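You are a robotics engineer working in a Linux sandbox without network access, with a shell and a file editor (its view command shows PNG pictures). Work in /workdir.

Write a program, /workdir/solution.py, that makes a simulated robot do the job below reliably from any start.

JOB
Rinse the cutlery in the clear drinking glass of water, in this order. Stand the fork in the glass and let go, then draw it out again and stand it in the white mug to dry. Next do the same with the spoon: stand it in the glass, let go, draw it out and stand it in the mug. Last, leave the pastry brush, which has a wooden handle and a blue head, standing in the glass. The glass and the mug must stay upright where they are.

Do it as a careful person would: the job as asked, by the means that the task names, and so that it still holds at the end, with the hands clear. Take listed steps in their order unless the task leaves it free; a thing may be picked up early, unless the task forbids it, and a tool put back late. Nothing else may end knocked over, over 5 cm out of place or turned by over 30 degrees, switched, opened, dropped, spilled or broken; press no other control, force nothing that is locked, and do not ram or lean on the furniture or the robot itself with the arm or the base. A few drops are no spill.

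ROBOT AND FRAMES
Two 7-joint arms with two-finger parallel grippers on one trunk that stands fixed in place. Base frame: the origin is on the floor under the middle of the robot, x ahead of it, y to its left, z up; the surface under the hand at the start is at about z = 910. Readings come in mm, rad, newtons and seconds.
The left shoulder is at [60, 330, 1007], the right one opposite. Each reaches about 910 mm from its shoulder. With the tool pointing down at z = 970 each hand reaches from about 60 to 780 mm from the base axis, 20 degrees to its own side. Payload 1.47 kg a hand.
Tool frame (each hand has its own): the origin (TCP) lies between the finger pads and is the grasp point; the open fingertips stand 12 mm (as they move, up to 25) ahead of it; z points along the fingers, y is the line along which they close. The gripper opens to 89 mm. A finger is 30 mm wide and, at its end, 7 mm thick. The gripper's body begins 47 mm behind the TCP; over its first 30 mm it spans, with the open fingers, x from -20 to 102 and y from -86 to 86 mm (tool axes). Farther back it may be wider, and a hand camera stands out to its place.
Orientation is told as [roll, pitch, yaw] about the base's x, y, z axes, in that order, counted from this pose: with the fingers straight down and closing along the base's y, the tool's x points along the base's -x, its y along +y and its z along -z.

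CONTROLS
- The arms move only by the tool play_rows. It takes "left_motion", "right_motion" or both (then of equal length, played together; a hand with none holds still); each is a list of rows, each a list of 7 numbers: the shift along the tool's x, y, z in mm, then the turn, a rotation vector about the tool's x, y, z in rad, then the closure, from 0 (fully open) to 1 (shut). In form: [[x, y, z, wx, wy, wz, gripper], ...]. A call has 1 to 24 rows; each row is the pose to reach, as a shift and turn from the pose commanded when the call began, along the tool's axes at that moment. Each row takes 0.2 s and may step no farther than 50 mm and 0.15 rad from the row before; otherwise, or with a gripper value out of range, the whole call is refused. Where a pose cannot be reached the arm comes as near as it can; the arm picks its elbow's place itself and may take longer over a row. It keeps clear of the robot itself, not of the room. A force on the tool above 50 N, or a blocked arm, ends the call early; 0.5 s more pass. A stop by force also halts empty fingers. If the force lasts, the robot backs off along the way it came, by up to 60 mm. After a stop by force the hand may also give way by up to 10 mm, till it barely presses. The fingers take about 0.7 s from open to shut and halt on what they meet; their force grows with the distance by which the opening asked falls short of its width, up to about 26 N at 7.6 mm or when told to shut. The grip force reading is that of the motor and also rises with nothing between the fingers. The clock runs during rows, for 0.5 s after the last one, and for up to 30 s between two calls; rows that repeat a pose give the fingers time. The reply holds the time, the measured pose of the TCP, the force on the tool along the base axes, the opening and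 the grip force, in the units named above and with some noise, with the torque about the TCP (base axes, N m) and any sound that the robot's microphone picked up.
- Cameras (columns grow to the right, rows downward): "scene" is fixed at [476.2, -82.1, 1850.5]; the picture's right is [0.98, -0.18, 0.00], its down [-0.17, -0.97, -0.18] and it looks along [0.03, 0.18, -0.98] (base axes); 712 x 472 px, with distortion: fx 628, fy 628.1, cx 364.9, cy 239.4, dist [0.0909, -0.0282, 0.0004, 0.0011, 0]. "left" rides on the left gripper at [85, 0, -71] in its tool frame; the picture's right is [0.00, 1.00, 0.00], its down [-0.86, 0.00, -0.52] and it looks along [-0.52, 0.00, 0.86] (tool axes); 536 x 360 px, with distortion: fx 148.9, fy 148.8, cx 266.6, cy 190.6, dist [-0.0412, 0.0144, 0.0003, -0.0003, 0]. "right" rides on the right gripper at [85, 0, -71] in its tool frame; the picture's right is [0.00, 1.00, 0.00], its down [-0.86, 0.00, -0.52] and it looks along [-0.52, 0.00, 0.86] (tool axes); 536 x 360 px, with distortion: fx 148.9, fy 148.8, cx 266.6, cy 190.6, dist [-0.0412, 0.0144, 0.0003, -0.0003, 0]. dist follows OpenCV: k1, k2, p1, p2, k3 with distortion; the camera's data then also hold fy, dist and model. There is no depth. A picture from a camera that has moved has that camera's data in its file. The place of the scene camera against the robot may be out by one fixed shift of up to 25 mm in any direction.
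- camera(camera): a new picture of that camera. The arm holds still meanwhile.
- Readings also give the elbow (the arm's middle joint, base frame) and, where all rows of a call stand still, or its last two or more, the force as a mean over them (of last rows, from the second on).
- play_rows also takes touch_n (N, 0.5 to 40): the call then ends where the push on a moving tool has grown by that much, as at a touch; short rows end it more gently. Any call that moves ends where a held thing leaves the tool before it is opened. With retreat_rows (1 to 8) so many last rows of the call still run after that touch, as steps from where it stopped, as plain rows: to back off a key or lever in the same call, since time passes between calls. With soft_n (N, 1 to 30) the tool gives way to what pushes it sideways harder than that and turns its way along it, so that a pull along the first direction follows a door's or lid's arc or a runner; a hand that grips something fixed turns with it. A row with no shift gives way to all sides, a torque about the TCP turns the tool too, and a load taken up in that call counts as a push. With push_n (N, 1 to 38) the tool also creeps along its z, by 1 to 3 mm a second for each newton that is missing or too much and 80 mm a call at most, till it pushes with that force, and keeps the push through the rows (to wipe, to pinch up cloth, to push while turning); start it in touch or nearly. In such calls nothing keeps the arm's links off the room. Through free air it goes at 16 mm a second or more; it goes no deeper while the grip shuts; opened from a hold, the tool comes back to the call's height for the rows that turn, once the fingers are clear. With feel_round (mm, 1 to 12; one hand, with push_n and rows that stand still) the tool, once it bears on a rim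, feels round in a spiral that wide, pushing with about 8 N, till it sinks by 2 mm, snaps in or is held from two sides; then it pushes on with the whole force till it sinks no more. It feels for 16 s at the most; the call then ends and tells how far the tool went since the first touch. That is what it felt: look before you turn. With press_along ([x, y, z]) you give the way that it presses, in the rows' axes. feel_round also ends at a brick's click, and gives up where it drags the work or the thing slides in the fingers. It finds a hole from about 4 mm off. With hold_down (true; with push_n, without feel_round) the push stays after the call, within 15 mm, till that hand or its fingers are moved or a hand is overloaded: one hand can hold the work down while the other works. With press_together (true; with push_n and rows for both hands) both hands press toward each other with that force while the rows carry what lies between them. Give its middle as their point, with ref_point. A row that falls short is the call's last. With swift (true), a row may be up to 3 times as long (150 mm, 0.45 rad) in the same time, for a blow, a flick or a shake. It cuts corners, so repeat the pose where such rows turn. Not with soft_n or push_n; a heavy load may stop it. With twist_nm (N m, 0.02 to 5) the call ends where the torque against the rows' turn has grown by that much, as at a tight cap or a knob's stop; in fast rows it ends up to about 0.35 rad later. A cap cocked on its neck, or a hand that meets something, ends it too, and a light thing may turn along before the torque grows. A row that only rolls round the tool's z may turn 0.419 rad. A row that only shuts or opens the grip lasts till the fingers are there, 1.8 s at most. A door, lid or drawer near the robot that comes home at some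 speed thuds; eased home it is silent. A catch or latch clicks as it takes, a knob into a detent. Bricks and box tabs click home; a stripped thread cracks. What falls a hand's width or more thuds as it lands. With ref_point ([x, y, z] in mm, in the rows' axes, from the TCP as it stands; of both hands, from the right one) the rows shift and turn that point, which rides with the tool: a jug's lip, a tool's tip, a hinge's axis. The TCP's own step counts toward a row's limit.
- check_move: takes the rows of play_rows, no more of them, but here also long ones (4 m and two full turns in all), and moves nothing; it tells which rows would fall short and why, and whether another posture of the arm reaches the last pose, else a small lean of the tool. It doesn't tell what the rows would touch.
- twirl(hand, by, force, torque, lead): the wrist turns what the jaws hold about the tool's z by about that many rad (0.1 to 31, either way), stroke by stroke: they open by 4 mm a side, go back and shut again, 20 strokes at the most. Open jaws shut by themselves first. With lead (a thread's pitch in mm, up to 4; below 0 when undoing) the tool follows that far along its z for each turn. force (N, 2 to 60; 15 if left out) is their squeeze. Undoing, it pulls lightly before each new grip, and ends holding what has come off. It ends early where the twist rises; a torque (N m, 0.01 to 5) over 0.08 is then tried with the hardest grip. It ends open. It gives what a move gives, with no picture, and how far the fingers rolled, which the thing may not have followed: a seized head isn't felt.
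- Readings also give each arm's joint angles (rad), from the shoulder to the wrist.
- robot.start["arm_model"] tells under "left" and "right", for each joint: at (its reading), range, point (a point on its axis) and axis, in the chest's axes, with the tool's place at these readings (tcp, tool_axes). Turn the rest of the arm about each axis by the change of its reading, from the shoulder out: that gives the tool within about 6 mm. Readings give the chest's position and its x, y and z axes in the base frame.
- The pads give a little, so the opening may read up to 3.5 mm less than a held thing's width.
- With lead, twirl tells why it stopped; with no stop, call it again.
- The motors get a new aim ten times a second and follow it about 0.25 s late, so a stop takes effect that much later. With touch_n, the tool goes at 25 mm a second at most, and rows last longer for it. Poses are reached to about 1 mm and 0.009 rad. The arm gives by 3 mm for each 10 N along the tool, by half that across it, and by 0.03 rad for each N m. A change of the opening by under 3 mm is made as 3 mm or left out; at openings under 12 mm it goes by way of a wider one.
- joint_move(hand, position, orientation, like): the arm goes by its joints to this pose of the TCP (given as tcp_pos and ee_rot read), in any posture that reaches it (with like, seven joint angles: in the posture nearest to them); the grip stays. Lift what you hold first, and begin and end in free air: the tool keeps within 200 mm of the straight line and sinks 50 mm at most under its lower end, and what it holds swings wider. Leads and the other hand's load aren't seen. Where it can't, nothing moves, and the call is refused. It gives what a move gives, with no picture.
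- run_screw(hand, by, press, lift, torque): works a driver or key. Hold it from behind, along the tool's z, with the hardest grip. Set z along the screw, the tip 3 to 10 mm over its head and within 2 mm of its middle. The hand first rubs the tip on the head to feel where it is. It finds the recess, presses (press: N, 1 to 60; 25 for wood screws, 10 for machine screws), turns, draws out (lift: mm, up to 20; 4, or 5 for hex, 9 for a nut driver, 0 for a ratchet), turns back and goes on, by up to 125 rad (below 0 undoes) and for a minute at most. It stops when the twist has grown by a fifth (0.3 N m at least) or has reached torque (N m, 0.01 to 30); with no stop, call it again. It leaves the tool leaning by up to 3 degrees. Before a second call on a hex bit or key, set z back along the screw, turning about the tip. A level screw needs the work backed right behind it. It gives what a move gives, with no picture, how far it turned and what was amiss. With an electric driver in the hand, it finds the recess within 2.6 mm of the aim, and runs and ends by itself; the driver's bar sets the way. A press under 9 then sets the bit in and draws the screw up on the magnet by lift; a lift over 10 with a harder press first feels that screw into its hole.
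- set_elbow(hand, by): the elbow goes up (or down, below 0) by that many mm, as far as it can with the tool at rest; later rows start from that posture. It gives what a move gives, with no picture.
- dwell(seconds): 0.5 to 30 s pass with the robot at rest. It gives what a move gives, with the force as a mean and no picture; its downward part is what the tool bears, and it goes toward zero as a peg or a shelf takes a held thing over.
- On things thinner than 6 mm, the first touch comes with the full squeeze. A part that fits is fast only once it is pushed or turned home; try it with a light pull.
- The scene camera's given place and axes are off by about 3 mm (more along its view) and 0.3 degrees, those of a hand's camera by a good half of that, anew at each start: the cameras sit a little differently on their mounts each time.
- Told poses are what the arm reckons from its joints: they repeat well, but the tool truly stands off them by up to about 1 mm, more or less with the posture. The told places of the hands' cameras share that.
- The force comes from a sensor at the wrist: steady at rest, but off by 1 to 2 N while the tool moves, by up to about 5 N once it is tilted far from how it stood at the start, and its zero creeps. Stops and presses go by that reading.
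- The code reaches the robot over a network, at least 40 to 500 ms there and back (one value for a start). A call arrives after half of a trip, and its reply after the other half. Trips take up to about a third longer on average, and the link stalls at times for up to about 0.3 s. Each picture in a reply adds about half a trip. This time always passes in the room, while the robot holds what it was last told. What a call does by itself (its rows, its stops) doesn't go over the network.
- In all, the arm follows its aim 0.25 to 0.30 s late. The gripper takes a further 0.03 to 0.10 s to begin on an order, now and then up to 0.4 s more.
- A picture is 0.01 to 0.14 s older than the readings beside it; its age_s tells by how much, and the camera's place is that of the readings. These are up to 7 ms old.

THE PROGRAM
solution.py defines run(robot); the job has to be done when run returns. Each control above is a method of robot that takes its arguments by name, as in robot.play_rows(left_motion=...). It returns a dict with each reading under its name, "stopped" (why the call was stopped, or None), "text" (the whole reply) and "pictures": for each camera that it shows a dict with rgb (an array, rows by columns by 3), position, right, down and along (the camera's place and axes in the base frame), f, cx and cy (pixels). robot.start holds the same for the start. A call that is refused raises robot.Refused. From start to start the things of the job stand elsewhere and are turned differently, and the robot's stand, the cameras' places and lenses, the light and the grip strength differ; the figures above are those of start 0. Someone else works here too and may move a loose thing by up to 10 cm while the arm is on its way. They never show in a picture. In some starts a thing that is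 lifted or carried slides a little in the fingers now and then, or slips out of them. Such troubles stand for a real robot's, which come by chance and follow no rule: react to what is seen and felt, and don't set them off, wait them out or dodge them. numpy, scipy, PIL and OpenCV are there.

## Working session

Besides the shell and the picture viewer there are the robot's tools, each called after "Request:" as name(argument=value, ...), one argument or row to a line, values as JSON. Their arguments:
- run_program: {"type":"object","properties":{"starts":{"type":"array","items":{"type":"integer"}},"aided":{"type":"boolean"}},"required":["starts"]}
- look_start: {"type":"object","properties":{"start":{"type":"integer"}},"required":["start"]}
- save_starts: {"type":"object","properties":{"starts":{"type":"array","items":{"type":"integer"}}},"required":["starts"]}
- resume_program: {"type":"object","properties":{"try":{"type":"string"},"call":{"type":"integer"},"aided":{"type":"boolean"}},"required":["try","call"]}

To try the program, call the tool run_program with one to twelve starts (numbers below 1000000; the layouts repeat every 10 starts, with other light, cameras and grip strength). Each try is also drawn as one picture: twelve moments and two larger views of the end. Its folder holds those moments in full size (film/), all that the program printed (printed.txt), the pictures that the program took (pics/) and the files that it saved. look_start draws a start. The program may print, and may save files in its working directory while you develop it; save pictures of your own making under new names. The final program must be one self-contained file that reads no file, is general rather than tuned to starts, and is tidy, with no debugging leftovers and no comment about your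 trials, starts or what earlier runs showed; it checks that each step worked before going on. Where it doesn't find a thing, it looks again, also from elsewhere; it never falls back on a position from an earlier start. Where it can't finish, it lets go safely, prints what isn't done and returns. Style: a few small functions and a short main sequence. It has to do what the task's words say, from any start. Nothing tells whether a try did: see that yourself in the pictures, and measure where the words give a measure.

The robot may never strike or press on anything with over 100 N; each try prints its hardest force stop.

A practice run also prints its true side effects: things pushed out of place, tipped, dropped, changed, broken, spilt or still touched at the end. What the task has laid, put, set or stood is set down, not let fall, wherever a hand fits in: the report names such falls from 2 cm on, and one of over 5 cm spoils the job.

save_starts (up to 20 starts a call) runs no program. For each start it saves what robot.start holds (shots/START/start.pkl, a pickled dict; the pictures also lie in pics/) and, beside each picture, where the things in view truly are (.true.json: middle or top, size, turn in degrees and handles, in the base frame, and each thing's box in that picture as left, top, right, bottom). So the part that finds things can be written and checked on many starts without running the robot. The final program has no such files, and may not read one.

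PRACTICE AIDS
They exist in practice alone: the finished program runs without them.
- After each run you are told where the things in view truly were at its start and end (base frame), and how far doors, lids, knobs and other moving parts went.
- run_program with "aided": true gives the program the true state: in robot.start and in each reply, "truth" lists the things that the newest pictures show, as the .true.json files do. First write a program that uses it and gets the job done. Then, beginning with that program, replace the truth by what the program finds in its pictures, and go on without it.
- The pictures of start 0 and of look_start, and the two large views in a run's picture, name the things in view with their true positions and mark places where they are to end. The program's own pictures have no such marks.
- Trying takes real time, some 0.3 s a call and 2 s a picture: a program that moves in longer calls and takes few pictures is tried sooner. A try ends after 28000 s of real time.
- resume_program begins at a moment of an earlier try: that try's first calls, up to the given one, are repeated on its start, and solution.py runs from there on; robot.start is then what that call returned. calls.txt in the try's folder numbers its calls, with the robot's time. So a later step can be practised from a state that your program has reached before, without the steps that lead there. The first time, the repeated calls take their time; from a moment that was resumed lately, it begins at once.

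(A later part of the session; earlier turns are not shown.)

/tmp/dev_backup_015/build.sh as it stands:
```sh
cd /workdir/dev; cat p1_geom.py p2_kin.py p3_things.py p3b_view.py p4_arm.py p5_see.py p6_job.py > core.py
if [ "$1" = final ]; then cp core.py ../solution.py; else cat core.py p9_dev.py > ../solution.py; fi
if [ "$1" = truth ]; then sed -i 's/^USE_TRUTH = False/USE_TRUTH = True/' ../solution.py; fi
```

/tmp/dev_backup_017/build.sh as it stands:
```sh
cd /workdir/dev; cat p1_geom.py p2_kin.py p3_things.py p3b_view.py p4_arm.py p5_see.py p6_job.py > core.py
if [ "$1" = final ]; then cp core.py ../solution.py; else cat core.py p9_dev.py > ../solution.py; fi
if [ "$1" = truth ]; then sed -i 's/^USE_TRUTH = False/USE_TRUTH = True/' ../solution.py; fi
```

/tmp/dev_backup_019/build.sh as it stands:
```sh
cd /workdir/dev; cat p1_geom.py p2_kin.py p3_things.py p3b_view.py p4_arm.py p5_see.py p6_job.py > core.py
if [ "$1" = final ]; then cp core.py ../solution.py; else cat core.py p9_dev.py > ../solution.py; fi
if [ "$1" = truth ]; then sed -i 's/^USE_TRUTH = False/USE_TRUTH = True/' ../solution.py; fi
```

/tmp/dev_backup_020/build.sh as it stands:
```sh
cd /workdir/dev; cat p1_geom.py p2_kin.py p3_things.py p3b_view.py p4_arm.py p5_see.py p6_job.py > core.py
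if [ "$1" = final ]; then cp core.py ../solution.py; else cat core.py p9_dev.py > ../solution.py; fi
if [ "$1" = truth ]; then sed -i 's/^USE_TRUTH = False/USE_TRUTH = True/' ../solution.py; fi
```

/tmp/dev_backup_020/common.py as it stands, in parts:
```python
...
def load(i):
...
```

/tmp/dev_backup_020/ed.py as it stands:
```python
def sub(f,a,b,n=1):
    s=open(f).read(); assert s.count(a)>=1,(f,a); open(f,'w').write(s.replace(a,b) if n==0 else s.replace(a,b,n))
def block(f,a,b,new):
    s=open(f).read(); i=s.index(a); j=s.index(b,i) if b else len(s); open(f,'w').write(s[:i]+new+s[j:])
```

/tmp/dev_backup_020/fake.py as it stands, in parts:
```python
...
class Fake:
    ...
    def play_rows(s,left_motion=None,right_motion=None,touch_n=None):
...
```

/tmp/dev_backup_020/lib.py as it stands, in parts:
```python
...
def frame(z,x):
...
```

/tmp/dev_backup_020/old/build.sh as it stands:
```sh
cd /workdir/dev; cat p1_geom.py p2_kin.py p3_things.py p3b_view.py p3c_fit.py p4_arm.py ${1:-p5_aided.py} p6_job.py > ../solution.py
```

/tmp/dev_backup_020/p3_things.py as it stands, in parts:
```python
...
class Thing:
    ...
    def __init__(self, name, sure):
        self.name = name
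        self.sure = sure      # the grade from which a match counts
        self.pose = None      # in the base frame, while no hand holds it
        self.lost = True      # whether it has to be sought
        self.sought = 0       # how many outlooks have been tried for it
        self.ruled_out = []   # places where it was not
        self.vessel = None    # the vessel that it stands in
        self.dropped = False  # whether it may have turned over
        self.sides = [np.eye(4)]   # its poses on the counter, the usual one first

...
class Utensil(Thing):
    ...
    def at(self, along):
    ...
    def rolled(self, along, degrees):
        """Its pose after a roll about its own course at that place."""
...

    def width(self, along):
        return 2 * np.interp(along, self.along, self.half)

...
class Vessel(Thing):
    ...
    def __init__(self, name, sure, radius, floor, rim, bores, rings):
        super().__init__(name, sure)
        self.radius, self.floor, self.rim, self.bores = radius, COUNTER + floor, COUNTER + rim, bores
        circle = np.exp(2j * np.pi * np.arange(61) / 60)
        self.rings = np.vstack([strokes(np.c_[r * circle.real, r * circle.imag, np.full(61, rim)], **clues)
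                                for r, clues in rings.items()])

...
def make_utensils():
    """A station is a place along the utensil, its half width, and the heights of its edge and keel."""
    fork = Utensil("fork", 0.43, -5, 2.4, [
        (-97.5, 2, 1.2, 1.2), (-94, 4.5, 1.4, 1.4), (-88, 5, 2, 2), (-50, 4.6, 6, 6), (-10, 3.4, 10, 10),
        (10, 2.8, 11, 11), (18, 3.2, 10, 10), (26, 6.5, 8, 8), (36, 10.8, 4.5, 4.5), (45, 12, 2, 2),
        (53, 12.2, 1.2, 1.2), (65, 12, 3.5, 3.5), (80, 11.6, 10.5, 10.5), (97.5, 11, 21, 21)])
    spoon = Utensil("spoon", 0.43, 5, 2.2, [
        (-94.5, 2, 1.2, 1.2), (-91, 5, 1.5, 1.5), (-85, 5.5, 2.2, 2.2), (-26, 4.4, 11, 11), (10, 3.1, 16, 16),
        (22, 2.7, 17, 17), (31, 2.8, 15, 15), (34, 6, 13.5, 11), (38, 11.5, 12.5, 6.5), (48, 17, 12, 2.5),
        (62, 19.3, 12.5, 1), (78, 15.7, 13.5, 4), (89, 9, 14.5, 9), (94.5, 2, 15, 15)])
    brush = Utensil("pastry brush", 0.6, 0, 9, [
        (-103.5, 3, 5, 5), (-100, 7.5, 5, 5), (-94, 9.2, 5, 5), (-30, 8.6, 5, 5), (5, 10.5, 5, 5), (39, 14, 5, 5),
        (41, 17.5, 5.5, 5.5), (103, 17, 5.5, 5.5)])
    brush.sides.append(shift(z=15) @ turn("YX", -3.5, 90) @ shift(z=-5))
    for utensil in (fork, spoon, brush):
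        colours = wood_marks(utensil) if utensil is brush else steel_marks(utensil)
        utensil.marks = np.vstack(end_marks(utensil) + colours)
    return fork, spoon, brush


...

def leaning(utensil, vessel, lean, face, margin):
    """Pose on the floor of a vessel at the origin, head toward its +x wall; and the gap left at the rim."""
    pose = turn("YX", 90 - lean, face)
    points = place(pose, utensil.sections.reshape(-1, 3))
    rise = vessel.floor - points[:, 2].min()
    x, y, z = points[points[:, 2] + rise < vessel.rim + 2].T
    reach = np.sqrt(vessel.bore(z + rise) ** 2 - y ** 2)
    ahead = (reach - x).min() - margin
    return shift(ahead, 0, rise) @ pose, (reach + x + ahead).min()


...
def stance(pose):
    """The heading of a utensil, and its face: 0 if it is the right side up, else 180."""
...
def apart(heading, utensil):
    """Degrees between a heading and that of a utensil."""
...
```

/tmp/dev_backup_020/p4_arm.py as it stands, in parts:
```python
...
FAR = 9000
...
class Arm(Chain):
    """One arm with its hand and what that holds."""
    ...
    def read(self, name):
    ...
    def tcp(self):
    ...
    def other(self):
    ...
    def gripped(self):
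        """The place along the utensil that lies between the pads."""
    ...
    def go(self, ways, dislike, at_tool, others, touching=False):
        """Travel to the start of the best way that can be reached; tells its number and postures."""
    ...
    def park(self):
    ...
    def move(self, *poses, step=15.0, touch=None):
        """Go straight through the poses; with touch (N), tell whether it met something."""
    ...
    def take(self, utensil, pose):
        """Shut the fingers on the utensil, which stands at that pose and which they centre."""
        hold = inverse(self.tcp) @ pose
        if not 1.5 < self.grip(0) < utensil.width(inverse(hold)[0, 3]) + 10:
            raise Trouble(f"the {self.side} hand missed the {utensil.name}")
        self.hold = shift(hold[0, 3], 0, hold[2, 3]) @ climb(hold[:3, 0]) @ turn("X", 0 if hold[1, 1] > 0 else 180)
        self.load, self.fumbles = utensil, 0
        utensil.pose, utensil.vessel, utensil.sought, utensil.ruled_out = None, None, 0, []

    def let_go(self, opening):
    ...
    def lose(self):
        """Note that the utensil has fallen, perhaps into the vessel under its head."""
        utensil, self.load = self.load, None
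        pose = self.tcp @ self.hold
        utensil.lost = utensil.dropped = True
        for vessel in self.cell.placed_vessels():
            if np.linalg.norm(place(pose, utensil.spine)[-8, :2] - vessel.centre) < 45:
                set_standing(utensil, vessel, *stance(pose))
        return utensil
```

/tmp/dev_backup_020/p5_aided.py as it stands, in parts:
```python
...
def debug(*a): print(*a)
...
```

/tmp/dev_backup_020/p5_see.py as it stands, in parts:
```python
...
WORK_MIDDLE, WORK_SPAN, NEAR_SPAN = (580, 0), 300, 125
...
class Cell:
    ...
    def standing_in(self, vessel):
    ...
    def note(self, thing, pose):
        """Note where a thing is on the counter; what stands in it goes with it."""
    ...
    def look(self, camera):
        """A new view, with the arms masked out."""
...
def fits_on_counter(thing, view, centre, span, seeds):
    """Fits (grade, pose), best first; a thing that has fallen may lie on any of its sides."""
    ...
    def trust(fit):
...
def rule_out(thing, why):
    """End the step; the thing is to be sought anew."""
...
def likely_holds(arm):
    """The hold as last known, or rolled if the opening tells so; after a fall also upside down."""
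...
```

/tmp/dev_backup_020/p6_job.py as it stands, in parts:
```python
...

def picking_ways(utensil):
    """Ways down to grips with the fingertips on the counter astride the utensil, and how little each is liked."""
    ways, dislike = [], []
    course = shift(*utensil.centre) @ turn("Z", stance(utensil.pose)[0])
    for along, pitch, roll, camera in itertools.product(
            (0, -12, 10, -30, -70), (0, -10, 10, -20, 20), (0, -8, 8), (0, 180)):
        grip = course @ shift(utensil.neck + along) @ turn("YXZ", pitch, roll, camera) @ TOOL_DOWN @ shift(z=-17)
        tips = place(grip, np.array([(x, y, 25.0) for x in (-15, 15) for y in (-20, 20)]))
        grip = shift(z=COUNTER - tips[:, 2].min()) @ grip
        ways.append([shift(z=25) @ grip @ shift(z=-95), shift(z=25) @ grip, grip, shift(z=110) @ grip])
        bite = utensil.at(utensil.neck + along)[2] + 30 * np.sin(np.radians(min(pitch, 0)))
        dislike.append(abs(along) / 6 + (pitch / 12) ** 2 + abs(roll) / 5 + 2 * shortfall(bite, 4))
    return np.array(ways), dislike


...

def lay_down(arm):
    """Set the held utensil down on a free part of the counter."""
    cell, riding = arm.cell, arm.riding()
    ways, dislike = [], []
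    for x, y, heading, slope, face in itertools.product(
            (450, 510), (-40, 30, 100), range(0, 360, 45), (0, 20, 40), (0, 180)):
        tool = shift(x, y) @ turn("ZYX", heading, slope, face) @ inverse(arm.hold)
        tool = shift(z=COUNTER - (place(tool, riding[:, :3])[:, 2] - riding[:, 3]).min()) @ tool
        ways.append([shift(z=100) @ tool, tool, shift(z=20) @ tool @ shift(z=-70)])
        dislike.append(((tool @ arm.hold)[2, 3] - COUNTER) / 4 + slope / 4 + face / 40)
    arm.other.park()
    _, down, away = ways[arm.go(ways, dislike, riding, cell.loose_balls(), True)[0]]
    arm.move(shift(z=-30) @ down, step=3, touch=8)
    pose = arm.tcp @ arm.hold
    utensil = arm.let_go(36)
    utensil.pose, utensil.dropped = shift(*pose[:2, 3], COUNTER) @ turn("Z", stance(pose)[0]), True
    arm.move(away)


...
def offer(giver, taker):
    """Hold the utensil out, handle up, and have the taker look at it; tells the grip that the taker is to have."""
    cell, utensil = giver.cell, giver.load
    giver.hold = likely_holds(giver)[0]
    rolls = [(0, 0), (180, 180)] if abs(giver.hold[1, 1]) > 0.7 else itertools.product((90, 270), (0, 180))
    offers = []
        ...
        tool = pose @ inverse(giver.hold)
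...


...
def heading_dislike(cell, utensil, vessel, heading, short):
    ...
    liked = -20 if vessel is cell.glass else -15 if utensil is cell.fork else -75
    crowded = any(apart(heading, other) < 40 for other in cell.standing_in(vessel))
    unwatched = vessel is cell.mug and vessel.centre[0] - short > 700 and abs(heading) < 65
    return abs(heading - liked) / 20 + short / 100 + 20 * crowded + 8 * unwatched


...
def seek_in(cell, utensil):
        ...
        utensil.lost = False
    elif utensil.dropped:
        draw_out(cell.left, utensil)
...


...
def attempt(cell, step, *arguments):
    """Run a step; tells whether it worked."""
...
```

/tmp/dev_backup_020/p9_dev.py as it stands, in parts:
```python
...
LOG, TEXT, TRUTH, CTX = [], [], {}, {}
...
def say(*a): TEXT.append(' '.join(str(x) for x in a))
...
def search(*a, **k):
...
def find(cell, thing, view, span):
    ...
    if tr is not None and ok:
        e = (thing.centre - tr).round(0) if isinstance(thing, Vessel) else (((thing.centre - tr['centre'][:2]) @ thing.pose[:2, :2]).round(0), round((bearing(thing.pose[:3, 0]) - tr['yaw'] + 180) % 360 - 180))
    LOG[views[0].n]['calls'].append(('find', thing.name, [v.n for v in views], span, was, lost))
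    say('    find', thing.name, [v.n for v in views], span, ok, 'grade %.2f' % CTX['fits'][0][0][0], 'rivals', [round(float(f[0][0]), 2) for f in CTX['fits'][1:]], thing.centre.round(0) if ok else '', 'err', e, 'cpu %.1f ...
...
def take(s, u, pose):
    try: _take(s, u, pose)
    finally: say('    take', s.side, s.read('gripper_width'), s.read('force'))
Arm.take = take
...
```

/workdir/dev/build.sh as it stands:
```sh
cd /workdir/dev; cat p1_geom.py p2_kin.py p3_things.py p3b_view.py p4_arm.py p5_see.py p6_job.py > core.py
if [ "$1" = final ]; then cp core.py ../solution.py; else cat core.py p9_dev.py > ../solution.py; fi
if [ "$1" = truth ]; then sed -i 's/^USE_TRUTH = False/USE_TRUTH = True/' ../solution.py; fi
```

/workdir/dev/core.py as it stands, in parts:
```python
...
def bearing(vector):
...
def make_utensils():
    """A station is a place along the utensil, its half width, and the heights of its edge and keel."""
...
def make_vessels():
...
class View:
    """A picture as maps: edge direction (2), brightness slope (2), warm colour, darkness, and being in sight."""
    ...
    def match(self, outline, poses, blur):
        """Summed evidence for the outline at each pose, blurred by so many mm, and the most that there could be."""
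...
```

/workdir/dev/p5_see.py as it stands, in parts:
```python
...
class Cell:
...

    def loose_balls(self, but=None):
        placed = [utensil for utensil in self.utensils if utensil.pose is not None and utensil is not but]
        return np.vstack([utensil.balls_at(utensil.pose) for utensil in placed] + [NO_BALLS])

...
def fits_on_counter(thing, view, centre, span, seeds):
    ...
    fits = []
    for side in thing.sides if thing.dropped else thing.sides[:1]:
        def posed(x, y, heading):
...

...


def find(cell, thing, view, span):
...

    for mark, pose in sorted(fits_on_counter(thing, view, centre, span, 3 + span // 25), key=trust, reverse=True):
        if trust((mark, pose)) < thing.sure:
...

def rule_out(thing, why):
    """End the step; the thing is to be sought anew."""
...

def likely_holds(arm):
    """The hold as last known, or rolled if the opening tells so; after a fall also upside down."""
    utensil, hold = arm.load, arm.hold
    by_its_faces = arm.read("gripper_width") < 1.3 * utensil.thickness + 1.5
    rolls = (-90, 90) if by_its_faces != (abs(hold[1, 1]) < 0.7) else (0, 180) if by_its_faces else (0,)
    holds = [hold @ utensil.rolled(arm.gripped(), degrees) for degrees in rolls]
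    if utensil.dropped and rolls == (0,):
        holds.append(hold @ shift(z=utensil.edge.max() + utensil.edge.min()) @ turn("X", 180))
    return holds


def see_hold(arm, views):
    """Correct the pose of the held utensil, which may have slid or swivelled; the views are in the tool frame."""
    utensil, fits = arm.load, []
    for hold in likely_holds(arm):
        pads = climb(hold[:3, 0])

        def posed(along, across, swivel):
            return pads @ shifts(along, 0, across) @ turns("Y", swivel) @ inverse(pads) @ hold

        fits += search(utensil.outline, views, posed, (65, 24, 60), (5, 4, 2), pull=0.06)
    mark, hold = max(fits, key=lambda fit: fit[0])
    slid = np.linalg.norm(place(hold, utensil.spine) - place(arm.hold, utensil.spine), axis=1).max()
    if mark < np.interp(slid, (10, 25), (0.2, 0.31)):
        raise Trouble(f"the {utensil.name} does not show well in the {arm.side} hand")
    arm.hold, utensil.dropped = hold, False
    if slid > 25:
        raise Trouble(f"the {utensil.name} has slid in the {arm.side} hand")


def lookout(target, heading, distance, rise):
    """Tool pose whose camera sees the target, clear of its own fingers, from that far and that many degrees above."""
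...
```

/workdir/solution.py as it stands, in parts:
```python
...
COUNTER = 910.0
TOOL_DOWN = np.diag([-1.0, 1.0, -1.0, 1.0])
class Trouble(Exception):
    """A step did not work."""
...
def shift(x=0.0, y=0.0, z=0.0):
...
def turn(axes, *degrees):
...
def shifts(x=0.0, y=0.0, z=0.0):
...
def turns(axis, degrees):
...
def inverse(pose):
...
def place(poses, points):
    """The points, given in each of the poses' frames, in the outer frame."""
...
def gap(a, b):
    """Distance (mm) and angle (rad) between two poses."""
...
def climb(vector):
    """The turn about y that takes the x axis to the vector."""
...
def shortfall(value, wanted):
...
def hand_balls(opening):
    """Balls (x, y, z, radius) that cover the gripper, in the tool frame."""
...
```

```bash
cd /workdir/dev; cat > /tmp/e.py <<'EOF'
import sys; sys.path.insert(0,'/workdir/dev')
from ed import *
f='p3_things.py'
sub(f,'''        self.dropped = False  # whether it may have turned over
''','''        self.tumbled = False  # whether it may have turned over
        self.fell = False     # whether it fell to where it is
''')
sub(f,'''    def width(self, along):
''','''    def add_side(self, roll, pitch):
        """Note a way that it can lie after a fall."""
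        pose = turn("YX", pitch, roll) @ shift(*-self.at(0))
        self.sides.append(shift(z=-place(pose, self.sections)[..., 2].min()) @ pose)

    def width(self, along):
''')
sub(f,'''    brush.sides.append(shift(z=15) @ turn("YX", -3.5, 90) @ shift(z=-5))
''','''    fork.add_side(180, -5.8)
    spoon.add_side(180, -4)
    brush.add_side(90, -3.5)
''')
sub(f,'''        circle = np.exp(2j''','''        self.spine, self.half = np.zeros((1, 3)), bores[0]
        circle = np.exp(2j''')
sub(f,'''def leaning(''','''def overlap(thing, pose, other, other_pose):
    """The share of a thing's spine that lies over the other thing."""
    offsets = place(pose, thing.spine)[:, None, :2] - place(other_pose, other.spine)[:, :2]
    return (np.linalg.norm(offsets, axis=2) < other.half + 5).any(1).mean()


def leaning(''')

f='p4_arm.py'
sub(f,'''        utensil.pose, utensil.vessel, utensil.sought, utensil.ruled_out = None, None, 0, []
''','''        utensil.pose, utensil.vessel, utensil.fell, utensil.sought, utensil.ruled_out = None, None, False, 0, []
''')
sub(f,'utensil.lost = utensil.dropped = True','utensil.lost = utensil.fell = utensil.tumbled = True')

f='p5_see.py'
sub(f,'thing.sides if thing.dropped else','thing.sides if thing.tumbled else')
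block(f,'''    for mark, pose in sorted(fits_on_counter(thing''','def rule_out','''    def outdone(mark, pose, rival):
        rival_mark, rival_pose = fits_on_counter(rival, view, pose[:2, 3], 50, 3)[0]
        return rival_mark > mark and overlap(thing, pose, rival, rival_pose) > 0.45

    for fit in sorted(fits_on_counter(thing, view, centre, span, 3 + span // 25), key=trust, reverse=True):
        if trust(fit) < thing.sure:
            break
        if not any(outdone(*fit, rival) for rival in rivals):
            cell.note(thing, fit[1])
            return True
    return False


''')
block(f,'def likely_holds','def lookout','''def likely_holds(arm):
    """The hold as last known, or rolled if the opening tells so; after a fall also upside down."""
    utensil, hold = arm.load, arm.hold
    by_its_faces = arm.read("gripper_width") < 1.3 * utensil.thickness + 1.5
    utensil.tumbled |= by_its_faces
    rolls = (-90, 90) if by_its_faces != (abs(hold[1, 1]) < 0.7) else (0, 180) if utensil.tumbled else (0,)
    return [(hold @ utensil.rolled(arm.gripped(), degrees), 0.04 * (degrees == 180)) for degrees in rolls]


def see_hold(arm, views):
    """Correct the pose of the held utensil, which may have slid or swivelled; the views are in the tool frame."""
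    utensil, fits = arm.load, []
    for hold, doubt in likely_holds(arm):
        pads = climb(hold[:3, 0])

        def posed(along, across, swivel):
            return pads @ shifts(along, 0, across) @ turns("Y", swivel) @ inverse(pads) @ hold

        mark, fitted = search(utensil.outline, views, posed, (65, 24, 60), (5, 4, 2), pull=0.06)[0]
        fits.append((mark - doubt, fitted))
    mark, hold = max(fits, key=lambda fit: fit[0])
    slid = np.linalg.norm(place(hold, utensil.spine) - place(arm.hold, utensil.spine), axis=1).max()
    if mark < np.interp(slid, (10, 25), (0.2, 0.31)):
        raise Trouble(f"the {utensil.name} does not show well in the {arm.side} hand")
    arm.hold = hold
    if slid > 25:
        raise Trouble(f"the {utensil.name} has slid in the {arm.side} hand")


''')
sub(f,'''    def loose_balls(self, but=None):
''','''    def lying_beside(self, utensil):
        return [other for other in self.standing_in(None) if other.pose is not None and other is not utensil]

    def loose_balls(self, *but):
''')
sub(f,'utensil.pose is not None and utensil is not but]','utensil.pose is not None and utensil not in but]')

f='p6_job.py'
block(f,'def picking_ways','def lay_down','''def picking_ways(cell, utensil):
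    """Ways down to grips with the fingertips on the counter astride the utensil, their dislikes and their openings."""
    ways, dislike, openings = [], [], []
    others, heading = cell.loose_balls(utensil), stance(utensil.pose)[0]
    stations = utensil.neck + np.array([0, -12, 10]), (-80, -60, -40, 30, 45, 60, 75)
    for along, pitch, roll, camera in itertools.product(np.hstack(stations), (0, -10, 10, -20, 20), (0, -8, 8), (0, 180)):
        spot = place(utensil.pose, utensil.at(along)[None])[0]
        grip = shift(*spot) @ turn("Z", heading) @ turn("YXZ", pitch, roll, camera) @ TOOL_DOWN @ shift(z=-17)
        tips = place(grip, np.array([(x, y, 25.0) for x in (-15, 15) for y in (-20, 20)]))
        grip = shift(z=COUNTER - tips[:, 2].min()) @ grip
        ways.append([shift(z=25) @ grip @ shift(z=-95), shift(z=25) @ grip, grip, shift(z=110) @ grip])
        width = max(utensil.width(along), utensil.width(along + 15) - 6)
        crowding, opening = min((crowded(grip, width + spare, others) + (spare < 26), width + spare) for spare in (26, 14))
        bite = spot[2] - COUNTER + 30 * np.sin(np.radians(min(pitch, 0)))
        dislike.append(abs(along - utensil.neck) / 6 + (pitch / 12) ** 2 + abs(roll) / 5 + 2 * shortfall(bite, 4) + crowding)
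        openings.append(opening)
    return np.array(ways), dislike, openings


def crowded(grip, opening, others):
    """How badly the fingers would meet other utensils."""
    tips = place(grip, np.array([(x, side * (opening / 2 + 4), 20) for x in (-11, 0, 11) for side in (-1, 1)]))
    room = (np.linalg.norm(tips[:, None, :2] - others[:, :2], axis=2) - others[:, 3]).min(initial=FAR)
    return shortfall(room, 14) ** 2 / 8


def approach(arm, utensil):
    """Go over the best grip for the utensil; tells its number."""
    cell = arm.cell
    ways, dislike, openings = picking_ways(cell, utensil)
    standing = cell.loose_balls(utensil, *cell.lying_beside(utensil))
    return arm.go(ways, dislike, hand_balls(openings[0]), standing, True)[0]


def pick(cell, utensil):
    """Take the utensil by its neck if that is free, with the right hand if that reaches it."""
    for arm in (cell.right, cell.left):
        arm.other.park()
        arm.grip(utensil.width(utensil.neck) + 26)
        if attempt(cell, approach, arm, utensil):
            break
    else:
        rule_out(utensil, "out of reach")
    for _ in range(5):
        best = approach(arm, utensil)
        view, was = cell.look(arm.side), picking_ways(cell, utensil)
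        for thing in (*cell.vessels, *cell.lying_beside(utensil)):
            find(cell, thing, view, 28)
        if not find(cell, utensil, view, NEAR_SPAN):
            rule_out(utensil, "not where it was")
        ways, dislike, openings = picking_ways(cell, utensil)
        if np.less(gap(was[0][best, 2], ways[best, 2]), (10, 0.1)).all() and dislike[best] < was[1][best] + 4:
            break
    _, near, grip, lifted = ways[best]
    arm.grip(openings[best])
    if (arm.move(near, shift(z=10) @ grip, step=5, touch=6)
            or not arm.move(shift(z=-6) @ grip, step=0.8, touch=3) or arm.tcp[2, 3] > grip[2, 3] + 7):
        raise Trouble(f"the fingers did not come down on the counter beside the {utensil.name}")
    arm.take(utensil, utensil.pose)
    arm.move(lifted)


''')
sub(f,'utensil.pose, utensil.dropped = shift','utensil.pose, utensil.tumbled = shift')
sub(f,'giver.hold = likely_holds(giver)[0]','giver.hold = likely_holds(giver)[0][0]')
sub(f,'elif utensil.dropped:','elif utensil.fell:')
sub(f,'''    crowded = any(apart(heading, other) < 40''','''    taken = any(apart(heading, other) < 40''')
sub(f,'20 * crowded + 8','20 * taken + 8')
EOF
python /tmp/e.py; grep -n dropped p[1-6]_*.py p3b*; cat > p8_drop.py <<'EOF'

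# ================= development: injected drops =================
DROP = {'left': {}, 'count': 0}
def arm_drop():
    r = DROP['rng']; k = r.random()
    DROP['count'] = 0 if k < .3 else int(r.integers(1, 11)) if k < .8 else int(r.integers(11, 32))
_call = Arm.call
def call(s, control, **a):
    if s.load and not s.other.load and DROP['left'].get(s.load.name, 0) > 0:
        DROP['count'] -= 1
        if DROP['count'] < 0:
            key, robot = s.side + '_motion', s.cell.robot
            if control == 'play_rows' and 'touch_n' not in a:
                rows = np.array(a[key]); rows[DROP['rng'].integers(len(rows)):, 6] = 0.45
                robot.play_rows(**{key: rows.tolist()})
            elif control != 'play_rows': getattr(robot, control)(**a)
            s.cell.state = robot.play_rows(**{key: [[0] * 6 + [0.45]] * 3})
            say('DROP', s.load.name, s.side, s.tcp[:3, 3].round(0), 'call', CTX['n'], 't', 0)
            DROP['left'][s.load.name] -= 1; arm_drop(); s.cell.setbacks = 0
            control, a = 'play_rows', {key: [[0] * 6 + [1]] * 3}
    return _call(s, control, **a)
Arm.call = call
_run0 = _run
def _run(robot):
    DROP['rng'] = np.random.default_rng(int(robot.start['left_tcp_pos'][0] * 10 + robot.start['right_tcp_pos'][1] ** 2))
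    DROP['left'] = {'fork': 4, 'spoon': 3, 'pastry brush': 2}; arm_drop()
    _run0(robot)
_print = print
def print(*a):
    if not str(a[0]).startswith('setback'): _print(*a)
EOF
cat >> build.sh <<'EOF'
if [ "$1" = drop ]; then cat p8_drop.py >> ../solution.py; fi
EOF
python - <<'EOF'
import sys; sys.path.insert(0,'/workdir/dev')
from ed import *
sub('p9_dev.py',"""        e = (thing.centre - tr).round(0) if isinstance""","""        if isinstance(thing, Utensil) and thing.tumbled: say('    side', int(np.argmin([abs(s[2, 2] - thing.pose[2, 2]) for s in thing.sides])), 'truth', tr['centre'], 'tilt', tr['tilt'], 'fresh', thing.name in LOG[view.n]['fresh'])
        e = (thing.centre - tr).round(0) if isinstance""")
sub('p9_dev.py',"""was, lost))""","""was, lost, thing.tumbled))""")
sub('p9_dev.py',"""finally: say('    take', s.side, s.read('gripper_width'), s.read('force'))""","""finally: say('    take', s.side, s.read('gripper_width'), s.read('force'), 'at %.0f' % inverse(inverse(s.tcp) @ pose)[0, 3])""")
EOF
sh build.sh; OMP_NUM_THREADS=1 python fake.py 0 1 2 3 4 5 6 7 8 9 2>&1 | grep -v "^    fr"; grep -h "take right" /tmp/debug[0-9].txt | awk '{print $NF}' | xargs
```

```text
== start 0 calls 291 cpu 16.7 no route 1
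== start 1 calls 284 cpu 16.5 no route 0
== start 2 calls 289 cpu 15.5 no route 0
== start 3 calls 314 cpu 15.6 no route 0
== start 4 calls 296 cpu 15.9 no route 0
== start 5 calls 331 cpu 19.0 no route 2
== start 6 calls 302 cpu 15.1 no route 0
== start 7 calls 310 cpu 15.8 no route 0
== start 8 calls 316 cpu 17.1 no route 1
== start 9 calls 296 cpu 16.2 no route 0
1 5 0 -2 5 -12 -8 5 0 1 8 -12 -5 5 0 -23 8 -0 -5 5 0 -2 5 0 1 5 0 -8 5 -0
```

```bash
cd /workdir/dev; cat > t30.py <<'EOF'
# replay logged finds with the present code
from data import *
import sys,collections
class C:
    def __init__(s): s.utensils=make_utensils(); s.vessels=make_vessels()
    def note(s,t,p): t.pose=p
def one(job):
    d,n,c=job; L=pickle.load(open(d+'/log.pkl','rb')) if d!=one.d else one.L; one.d,one.L=d,L
    l=L[n]; cell=C(); t=[x for x in cell.utensils+cell.vessels if x.name==c[1]][0]; t.pose,t.lost=c[4],c[5]; t.tumbled=c[6] if len(c)>6 else d.endswith('021_start101') and n>6
    ok=find(cell,t,View(l['picture'],l['arms']),c[3]); T=l['truth']
    tr=T.get(t.name) if hasattr(t,'along') else T.get({'glass':'tumbler_top','mug':'mug_top'}[t.name])
    if tr is None: return None
    p=np.array(tr.get('top',tr.get('centre'))[:2]); e=np.linalg.norm(t.centre-p) if ok else 0
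    a=abs((bearing(t.pose[:3,0])-tr['yaw']+180)%360-180) if ok and hasattr(t,'along') else 0
    return (d[-12:],n,t.name,l['camera']=='scene',c[3],'miss' if not ok else 'ok' if e<(32 if l['camera']=='scene' else 12) and a<10 else 'WRONG',round(e),round(a))
one.d=None
if __name__=='__main__':
    jobs=[]
    for pat in sys.argv[1:]:
        for d in sorted(glob.glob('/workdir/runs/'+pat)):
            for n,l in enumerate(pickle.load(open(d+'/log.pkl','rb'))): jobs+=[(d,n,c) for c in l['calls'] if c[0]=='find' and c[3]>28]
    import multiprocessing as mp
    R=[r for r in mp.Pool(2).map(one,jobs,20) if r]
    for k,v in sorted(collections.Counter(r[2:6] for r in R).items()): print(k,v)
    print([r for r in R if r[5]=='WRONG']); print([r[:3] for r in R if r[5]=='miss' and r[2] not in('mug','glass')])
EOF
time OMP_NUM_THREADS=1 python t30.py '019_*' '021_*'
```

```text
('fork', False, 125, 'miss') 2
('fork', False, 125, 'ok') 34
('fork', False, 300, 'WRONG') 2
('fork', False, 300, 'miss') 2
('fork', False, 300, 'ok') 8
('fork', True, 300, 'miss') 1
('fork', True, 300, 'ok') 24
('glass', False, 125, 'miss') 1
('glass', False, 125, 'ok') 119
('glass', False, 300, 'ok') 1
('glass', True, 300, 'miss') 2
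('glass', True, 300, 'ok') 13
('mug', False, 125, 'WRONG') 3
('mug', False, 125, 'miss') 2
('mug', False, 125, 'ok') 73
('mug', False, 300, 'ok') 1
('mug', True, 300, 'miss') 2
('mug', True, 300, 'ok') 13
('pastry brush', False, 125, 'ok') 21
('pastry brush', True, 300, 'ok') 14
('spoon', False, 125, 'ok') 20
('spoon', False, 300, 'miss') 2
('spoon', True, 300, 'miss') 2
('spoon', True, 300, 'ok') 15
[('/019_start79', 18, 'mug', False, 125, 'WRONG', 13, 0), ('/019_start79', 19, 'mug', False, 125, 'WRONG', 13, 0), ('/019_start79', 21, 'mug', False, 125, 'WRONG', 12, 0), ('021_start101', 54, 'fork', False, 300, 'WRONG', 170, 3), ('021_start101', 60, 'fork', False, 300, 'WRONG', 307, 179)]
[('/019_start85', 3, 'spoon'), ('/019_start85', 4, 'spoon'), ('/019_start85', 5, 'spoon'), ('/019_start85', 6, 'spoon'), ('021_start101', 38, 'fork'), ('021_start101', 40, 'fork'), ('021_start101', 47, 'fork'), ('021_start101', 57, 'fork'), ('021_start101', 61, 'fork')]
real	3m30.970s
user	6m43.116s
sys	0m8.588s
```

```bash
cd /workdir/dev; sh build.sh drop; cat > ev.py <<'EOF'
# one line per injected drop: what followed
import glob,re,sys
for pat in sys.argv[1:]:
  for d in sorted(glob.glob('/workdir/runs/'+pat)):
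    print('==',d.split('/')[-1],open(d+'/printed.txt').read().count('not done'),'not done',end='')
    side=None
    for l in open(d+'/debug.txt'):
        if l.startswith('DROP'): print('\n ',re.sub(r'\s+',' ',l[5:-4]),end=' ')
        elif m:=re.match(r'    side (\d) truth (.*?) tilt (\d+)',l): side='s%s/%s/z%d'%(m[1],m[3],eval(m[2])[2])
        elif m:=re.match(r'    find (fork|spoon|pastry brush) \[(\d+)\] (300|125) (\w+) grade ([\d.]+)(.*)',l):
            e=re.search(r'err \(array\(\[(.*?)\]\), (-?\d+)',l)
            bad=e and (max(abs(float(x)) for x in e[1].split(','))>(30 if m[3]=='300' else 8) or abs(int(e[2]))>8)
            if m[4]=='False': print('miss#%s'%m[2],end=' ')
            elif bad: print('BAD#%s(%s,%s)'%(m[2],e[1].replace(' ','').replace('.',''),e[2]),end=' ')
            last=(side or '')+' g'+m[5]; side=None
        elif m:=re.match(r'    take right ([\d.]+).* at (-?\d+)',l): print('[%s take@%s w%s]'%(last,m[2],m[1]),end=' ')
        elif m:=re.match(r'    hold (\w+) .*? (\d+) grade (\[.*?\]).*? err (\[\[.*?\]\])',l):
            if max(abs(x) for r in eval(m[4]) for x in r)>14: print('HOLD#%s%s'%(m[2],m[3].replace(' ','')),end=' ')
        elif m:=re.match(r'  TROUBLE (.*) call',l):
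            if 'slipped' not in m[1]: print('!'+re.sub(r'the |fork |spoon |pastry brush ','',m[1])[:28],end='; ')
        elif l.startswith(('lay_down','seek_in')): print(l.split()[0],end=' ')
    print()
EOF
```

```text
(no output)
```

Request:
run_program(
  starts=[110,111,112,113,114,115],
  aided=true,
)

```text
start 110: the program ran to its end; ended at 1724 s after 804 calls; force stops 0; side effects: spoon was dropped, not set down; picture: runs/022_start110/film.png
truly, at the start (base frame, mm): fork middle [658.0, 54.0, 921.0], turned -171.0 degrees; tumbler top [635.0, 186.0, 922.0], turned -119.0 degrees; mug top [820.0, 17.0, 917.0], turned -78.0 degrees; spoon middle [478.0, 136.0, 919.0], turned -63.0 degrees; pastry brush middle [480.0, -100.0, 916.0], turned -45.0 degrees; dish cloth middle [525.0, -318.0, 914.0], its own corners [[405.0, -213.0, 916.0], [420.0, -438.0, 913.0], [646.0, -419.0, 913.0], [630.0, -205.0, 913.0]], 99% lying open; tumbler middle [635.0, 186.0, 956.0], turned -119.0 degrees; kettle switch middle [683.0, -304.0, 948.0], turned to 0.0 degrees (shut 0.0, open 14.0)
truly, at the end (base frame, mm): fork middle [803.0, 38.0, 998.0], turned -49.0 degrees; tumbler top [635.0, 186.0, 922.0], turned -119.0 degrees; mug top [820.0, 17.0, 917.0], turned -79.0 degrees; spoon middle [562.0, 387.0, 750.0], turned 84.0 degrees; pastry brush middle [480.0, -100.0, 916.0], turned -45.0 degrees; dish cloth middle [525.0, -318.0, 914.0], its own corners [[405.0, -213.0, 916.0], [420.0, -438.0, 913.0], [646.0, -419.0, 913.0], [630.0, -205.0, 913.0]], 99% lying open; tumbler middle [635.0, 186.0, 956.0], turned -119.0 degrees; kettle switch middle [683.0, -304.0, 948.0], turned to 0.0 degrees (shut 0.0, open 14.0)
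truly, parts that move: kettle switch turns from 0 (shut) to 14 (open) degrees: 0 at the start, 0 to 0 on the way, 0 at the end; kettle lid turns from 0 (shut) to 82 (open) degrees: -0 at the start, -0 to -0 on the way, -0 at the end; tap spout turns from 0 (shut) to 60 (open) degrees: 0 at the start, 0 to 0 on the way, 0 at the end; top sink unit drawer slides from 0 (shut) to 475 (open) mm: 0 at the start, 0 to 0 on the way, 0 at the end; tap lever turns from 0 (shut) to 40 (open) degrees: 0 at the start, 0 to 0 on the way, 0 at the end; second sink unit drawer slides from 0 (shut) to 475 (open) mm: 0 at the start, 0 to 0 on the way, 0 at the end
not done: spoon into glass
not done: spoon into mug
not done: pastry brush into glass

start 111: the program ran to its end; ended at 686 s after 304 calls; force stops 0; side effects: drawer fork was dropped, not set down; picture: runs/022_start111/film.png
truly, at the start (base frame, mm): fork middle [483.0, 56.0, 921.0], turned -94.0 degrees; tumbler top [558.0, 123.0, 922.0], turned -97.0 degrees; mug top [579.0, -134.0, 917.0], turned 18.0 degrees; spoon middle [390.0, 50.0, 919.0], turned -78.0 degrees; pastry brush middle [430.0, -150.0, 916.0], turned -45.0 degrees; tumbler middle [558.0, 123.0, 956.0], turned -97.0 degrees; mug middle [596.0, -129.0, 957.0], turned 18.0 degrees; dish cloth middle [475.0, -368.0, 914.0], its own corners [[355.0, -263.0, 916.0], [370.0, -488.0, 913.0], [596.0, -469.0, 913.0], [580.0, -255.0, 913.0]], 99% lying open; kettle switch middle [633.0, -354.0, 948.0], turned to 0.0 degrees (shut 0.0, open 14.0); kettle lid middle [743.0, -358.0, 1125.0], turned to -0.0 degrees (shut 0.0, open 82.0)
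truly, at the end (base frame, mm): fork middle [642.0, 270.0, 751.0], turned -15.0 degrees; tumbler top [558.0, 123.0, 922.0], turned -97.0 degrees; mug top [579.0, -134.0, 917.0], turned 18.0 degrees; spoon middle [390.0, 50.0, 919.0], turned -78.0 degrees; pastry brush middle [430.0, -150.0, 916.0], turned -45.0 degrees; dish cloth middle [475.0, -368.0, 914.0], its own corners [[355.0, -263.0, 916.0], [370.0, -488.0, 913.0], [596.0, -469.0, 913.0], [580.0, -255.0, 913.0]], 99% lying open; kettle switch middle [633.0, -354.0, 948.0], turned to 0.0 degrees (shut 0.0, open 14.0); tumbler middle [558.0, 123.0, 956.0], turned -97.0 degrees; mug middle [596.0, -129.0, 957.0], turned 18.0 degrees; kettle lid middle [743.0, -358.0, 1125.0], turned to -0.0 degrees (shut 0.0, open 82.0)
truly, parts that move: kettle switch turns from 0 (shut) to 14 (open) degrees: 0 at the start, 0 to 0 on the way, 0 at the end; kettle lid turns from 0 (shut) to 82 (open) degrees: -0 at the start, -0 to -0 on the way, -0 at the end; top sink unit drawer slides from 0 (shut) to 475 (open) mm: 0 at the start, 0 to 0 on the way, 0 at the end; tap spout turns from 0 (shut) to 60 (open) degrees: 0 at the start, 0 to 0 on the way, 0 at the end; tap lever turns from 0 (shut) to 40 (open) degrees: 0 at the start, 0 to 0 on the way, 0 at the end
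not done: fork into glass
not done: fork into mug
not done: spoon into glass
not done: spoon into mug
not done: pastry brush into glass

start 112: the program ran to its end; ended at 1447 s after 498 calls; force stops 0; side effects: drawer fork on the floor; picture: runs/022_start112/film.png
truly, at the start (base frame, mm): fork middle [514.0, 184.0, 921.0], turned 55.0 degrees; tumbler top [672.0, 132.0, 922.0], turned -114.0 degrees; mug top [619.0, -39.0, 917.0], turned 116.0 degrees; spoon middle [400.0, 140.0, 919.0], turned -90.0 degrees; pastry brush middle [413.0, -59.0, 916.0], turned 11.0 degrees; dish cloth middle [475.0, -268.0, 914.0], its own corners [[355.0, -163.0, 916.0], [370.0, -388.0, 913.0], [596.0, -369.0, 913.0], [580.0, -154.0, 913.0]], 99% lying open; mug middle [611.0, -23.0, 957.0], turned 116.0 degrees; tumbler middle [672.0, 132.0, 956.0], turned -114.0 degrees; kettle lid middle [743.0, -258.0, 1125.0], turned to -0.0 degrees (shut 0.0, open 82.0); kettle switch middle [633.0, -254.0, 948.0], turned to 0.0 degrees (shut 0.0, open 14.0)
truly, at the end (base frame, mm): tumbler top [672.0, 132.0, 922.0], turned -114.0 degrees; mug top [619.0, -39.0, 917.0], turned 116.0 degrees; spoon middle [400.0, 140.0, 919.0], turned -90.0 degrees; pastry brush middle [412.0, -58.0, 916.0], turned 11.0 degrees; dish cloth middle [475.0, -268.0, 914.0], its own corners [[355.0, -163.0, 916.0], [370.0, -388.0, 913.0], [596.0, -369.0, 913.0], [580.0, -154.0, 913.0]], 99% lying open; kettle switch middle [633.0, -254.0, 948.0], turned to 0.0 degrees (shut 0.0, open 14.0); kettle lid middle [743.0, -258.0, 1125.0], turned to -0.0 degrees (shut 0.0, open 82.0)
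truly, parts that move: kettle lid turns from 0 (shut) to 82 (open) degrees: -0 at the start, -0 to -0 on the way, -0 at the end; kettle switch turns from 0 (shut) to 14 (open) degrees: 0 at the start, 0 to 0 on the way, 0 at the end; top sink unit drawer slides from 0 (shut) to 475 (open) mm: 0 at the start, 0 to 0 on the way, 0 at the end; tap spout turns from 0 (shut) to 60 (open) degrees: 0 at the start, 0 to 0 on the way, 0 at the end; tap lever turns from 0 (shut) to 40 (open) degrees: 0 at the start, 0 to 0 on the way, 0 at the end
not done: fork into mug
not done: spoon into glass
not done: spoon into mug
not done: pastry brush into glass

start 113: the program ran to its end; ended at 1838 s after 903 calls; force stops 0; side effects: drawer fork was dropped, not set down; brush was dropped, not set down; picture: runs/022_start113/film.png
truly, at the start (base frame, mm): fork middle [527.0, 226.0, 922.0], turned -140.0 degrees; tumbler top [862.0, 98.0, 922.0], turned 116.0 degrees; mug top [590.0, -24.0, 917.0], turned -55.0 degrees; spoon middle [390.0, 245.0, 919.0], turned -78.0 degrees; pastry brush middle [400.0, -72.0, 916.0], turned 30.0 degrees; mug middle [600.0, -39.0, 957.0], turned -55.0 degrees; dish cloth middle [475.0, -268.0, 914.0], its own corners [[355.0, -163.0, 916.0], [370.0, -388.0, 913.0], [596.0, -369.0, 913.0], [580.0, -155.0, 913.0]], 99% lying open
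truly, at the end (base frame, mm): fork middle [566.0, -12.0, 999.0], turned -19.0 degrees; tumbler top [862.0, 98.0, 922.0], turned 116.0 degrees; mug top [591.0, -26.0, 917.0], turned -55.0 degrees; spoon middle [588.0, 1.0, 993.0], turned -81.0 degrees; pastry brush middle [107.0, -130.0, 51.0], turned 39.0 degrees; dish cloth middle [475.0, -268.0, 914.0], its own corners [[355.0, -163.0, 916.0], [370.0, -388.0, 913.0], [596.0, -369.0, 913.0], [580.0, -155.0, 913.0]], 99% lying open; kettle switch middle [633.0, -254.0, 948.0], turned to 0.0 degrees (shut 0.0, open 14.0); kettle lid middle [743.0, -258.0, 1125.0], turned to -0.0 degrees (shut 0.0, open 82.0)
truly, parts that move: kettle switch turns from 0 (shut) to 14 (open) degrees: 0 at the start, 0 to 0 on the way, 0 at the end; top sink unit drawer slides from 0 (shut) to 475 (open) mm: 0 at the start, 0 to 0 on the way, 0 at the end; kettle lid turns from 0 (shut) to 82 (open) degrees: -0 at the start, -0 to -0 on the way, -0 at the end; tap spout turns from 0 (shut) to 60 (open) degrees: 0 at the start, 0 to 0 on the way, 0 at the end; tap lever turns from 0 (shut) to 40 (open) degrees: 0 at the start, 0 to 0 on the way, 0 at the end
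not done: pastry brush into glass

start 114: the program ran to its end; ended at 1008 s after 402 calls; force stops 0; side effects: none; picture: runs/022_start114/film.png
truly, at the start (base frame, mm): fork middle [447.0, 174.0, 921.0], turned 64.0 degrees; tumbler top [683.0, 142.0, 922.0], turned -24.0 degrees; mug top [578.0, -37.0, 917.0], turned 63.0 degrees; spoon middle [300.0, 155.0, 919.0], turned 89.0 degrees; pastry brush middle [365.0, -63.0, 916.0], turned -33.0 degrees; mug middle [586.0, -21.0, 957.0], turned 63.0 degrees; dish cloth middle [425.0, -268.0, 914.0], its own corners [[305.0, -163.0, 916.0], [320.0, -388.0, 913.0], [546.0, -369.0, 913.0], [530.0, -155.0, 913.0]], 99% lying open; kettle lid middle [693.0, -258.0, 1125.0], turned to -0.0 degrees (shut 0.0, open 82.0); kettle switch middle [583.0, -254.0, 948.0], turned to 0.0 degrees (shut 0.0, open 14.0); kettle middle [678.0, -282.0, 1024.0], turned -120.0 degrees
truly, at the end (base frame, mm): fork middle [526.0, 479.0, 751.0], turned 174.0 degrees; tumbler top [683.0, 142.0, 922.0], turned -24.0 degrees; mug top [578.0, -37.0, 917.0], turned 63.0 degrees; spoon middle [300.0, 155.0, 919.0], turned 89.0 degrees; pastry brush middle [365.0, -63.0, 916.0], turned -33.0 degrees; dish cloth middle [425.0, -268.0, 914.0], its own corners [[305.0, -163.0, 916.0], [320.0, -388.0, 913.0], [546.0, -369.0, 913.0], [530.0, -155.0, 913.0]], 99% lying open; kettle switch middle [583.0, -254.0, 948.0], turned to 0.0 degrees (shut 0.0, open 14.0); kettle lid middle [693.0, -258.0, 1125.0], turned to -0.0 degrees (shut 0.0, open 82.0); kettle middle [678.0, -282.0, 1024.0], turned -120.0 degrees
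truly, parts that move: kettle lid turns from 0 (shut) to 82 (open) degrees: -0 at the start, -0 to -0 on the way, -0 at the end; kettle switch turns from 0 (shut) to 14 (open) degrees: 0 at the start, 0 to 0 on the way, 0 at the end; top sink unit drawer slides from 0 (shut) to 475 (open) mm: 0 at the start, 0 to 0 on the way, 0 at the end; tap spout turns from 0 (shut) to 60 (open) degrees: 0 at the start, 0 to 0 on the way, 0 at the end; tap lever turns from 0 (shut) to 40 (open) degrees: 0 at the start, 0 to 0 on the way, 0 at the end
not done: fork into glass
not done: fork into mug
not done: spoon into glass
not done: spoon into mug
not done: pastry brush into glass

start 115: the program ran to its end; ended at 971 s after 404 calls; force stops 0; side effects: drawer fork was dropped, not set down; picture: runs/022_start115/film.png
truly, at the start (base frame, mm): fork middle [611.0, 218.0, 921.0], turned 26.0 degrees; tumbler top [759.0, -8.0, 922.0], turned 146.0 degrees; mug top [627.0, 40.0, 917.0], turned 92.0 degrees; spoon middle [413.0, 216.0, 920.0], turned -133.0 degrees; pastry brush middle [436.0, 4.0, 916.0], turned -1.0 degrees; dish cloth middle [475.0, -268.0, 914.0], its own corners [[355.0, -163.0, 916.0], [370.0, -388.0, 913.0], [596.0, -369.0, 913.0], [580.0, -155.0, 913.0]], 99% lying open; mug middle [626.0, 58.0, 957.0], turned 92.0 degrees; kettle switch middle [633.0, -254.0, 948.0], turned to 0.0 degrees (shut 0.0, open 14.0); kettle lid middle [743.0, -258.0, 1125.0], turned to -0.0 degrees (shut 0.0, open 82.0); kettle middle [728.0, -282.0, 1024.0], turned -120.0 degrees
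truly, at the end (base frame, mm): fork middle [486.0, 59.0, 913.0], turned -101.0 degrees; tumbler top [759.0, -8.0, 922.0], turned 146.0 degrees; mug top [627.0, 40.0, 917.0], turned 92.0 degrees; spoon middle [413.0, 216.0, 920.0], turned -133.0 degrees; pastry brush middle [436.0, 4.0, 916.0], turned -1.0 degrees; dish cloth middle [475.0, -268.0, 914.0], its own corners [[355.0, -163.0, 916.0], [370.0, -388.0, 913.0], [596.0, -369.0, 913.0], [580.0, -155.0, 913.0]], 99% lying open; kettle switch middle [633.0, -254.0, 948.0], turned to 0.0 degrees (shut 0.0, open 14.0); kettle lid middle [743.0, -258.0, 1125.0], turned to -0.0 degrees (shut 0.0, open 82.0)
truly, parts that move: kettle switch turns from 0 (shut) to 14 (open) degrees: 0 at the start, 0 to 0 on the way, 0 at the end; kettle lid turns from 0 (shut) to 82 (open) degrees: -0 at the start, -0 to -0 on the way, -0 at the end; top sink unit drawer slides from 0 (shut) to 475 (open) mm: 0 at the start, 0 to 0 on the way, 0 at the end; tap lever turns from 0 (shut) to 40 (open) degrees: 0 at the start, 0 to 0 on the way, 0 at the end; tap spout turns from 0 (shut) to 60 (open) degrees: 0 at the start, 0 to 0 on the way, 0 at the end
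not done: fork into glass
not done: fork into mug
not done: spoon into glass
not done: spoon into mug
not done: pastry brush into glass
```

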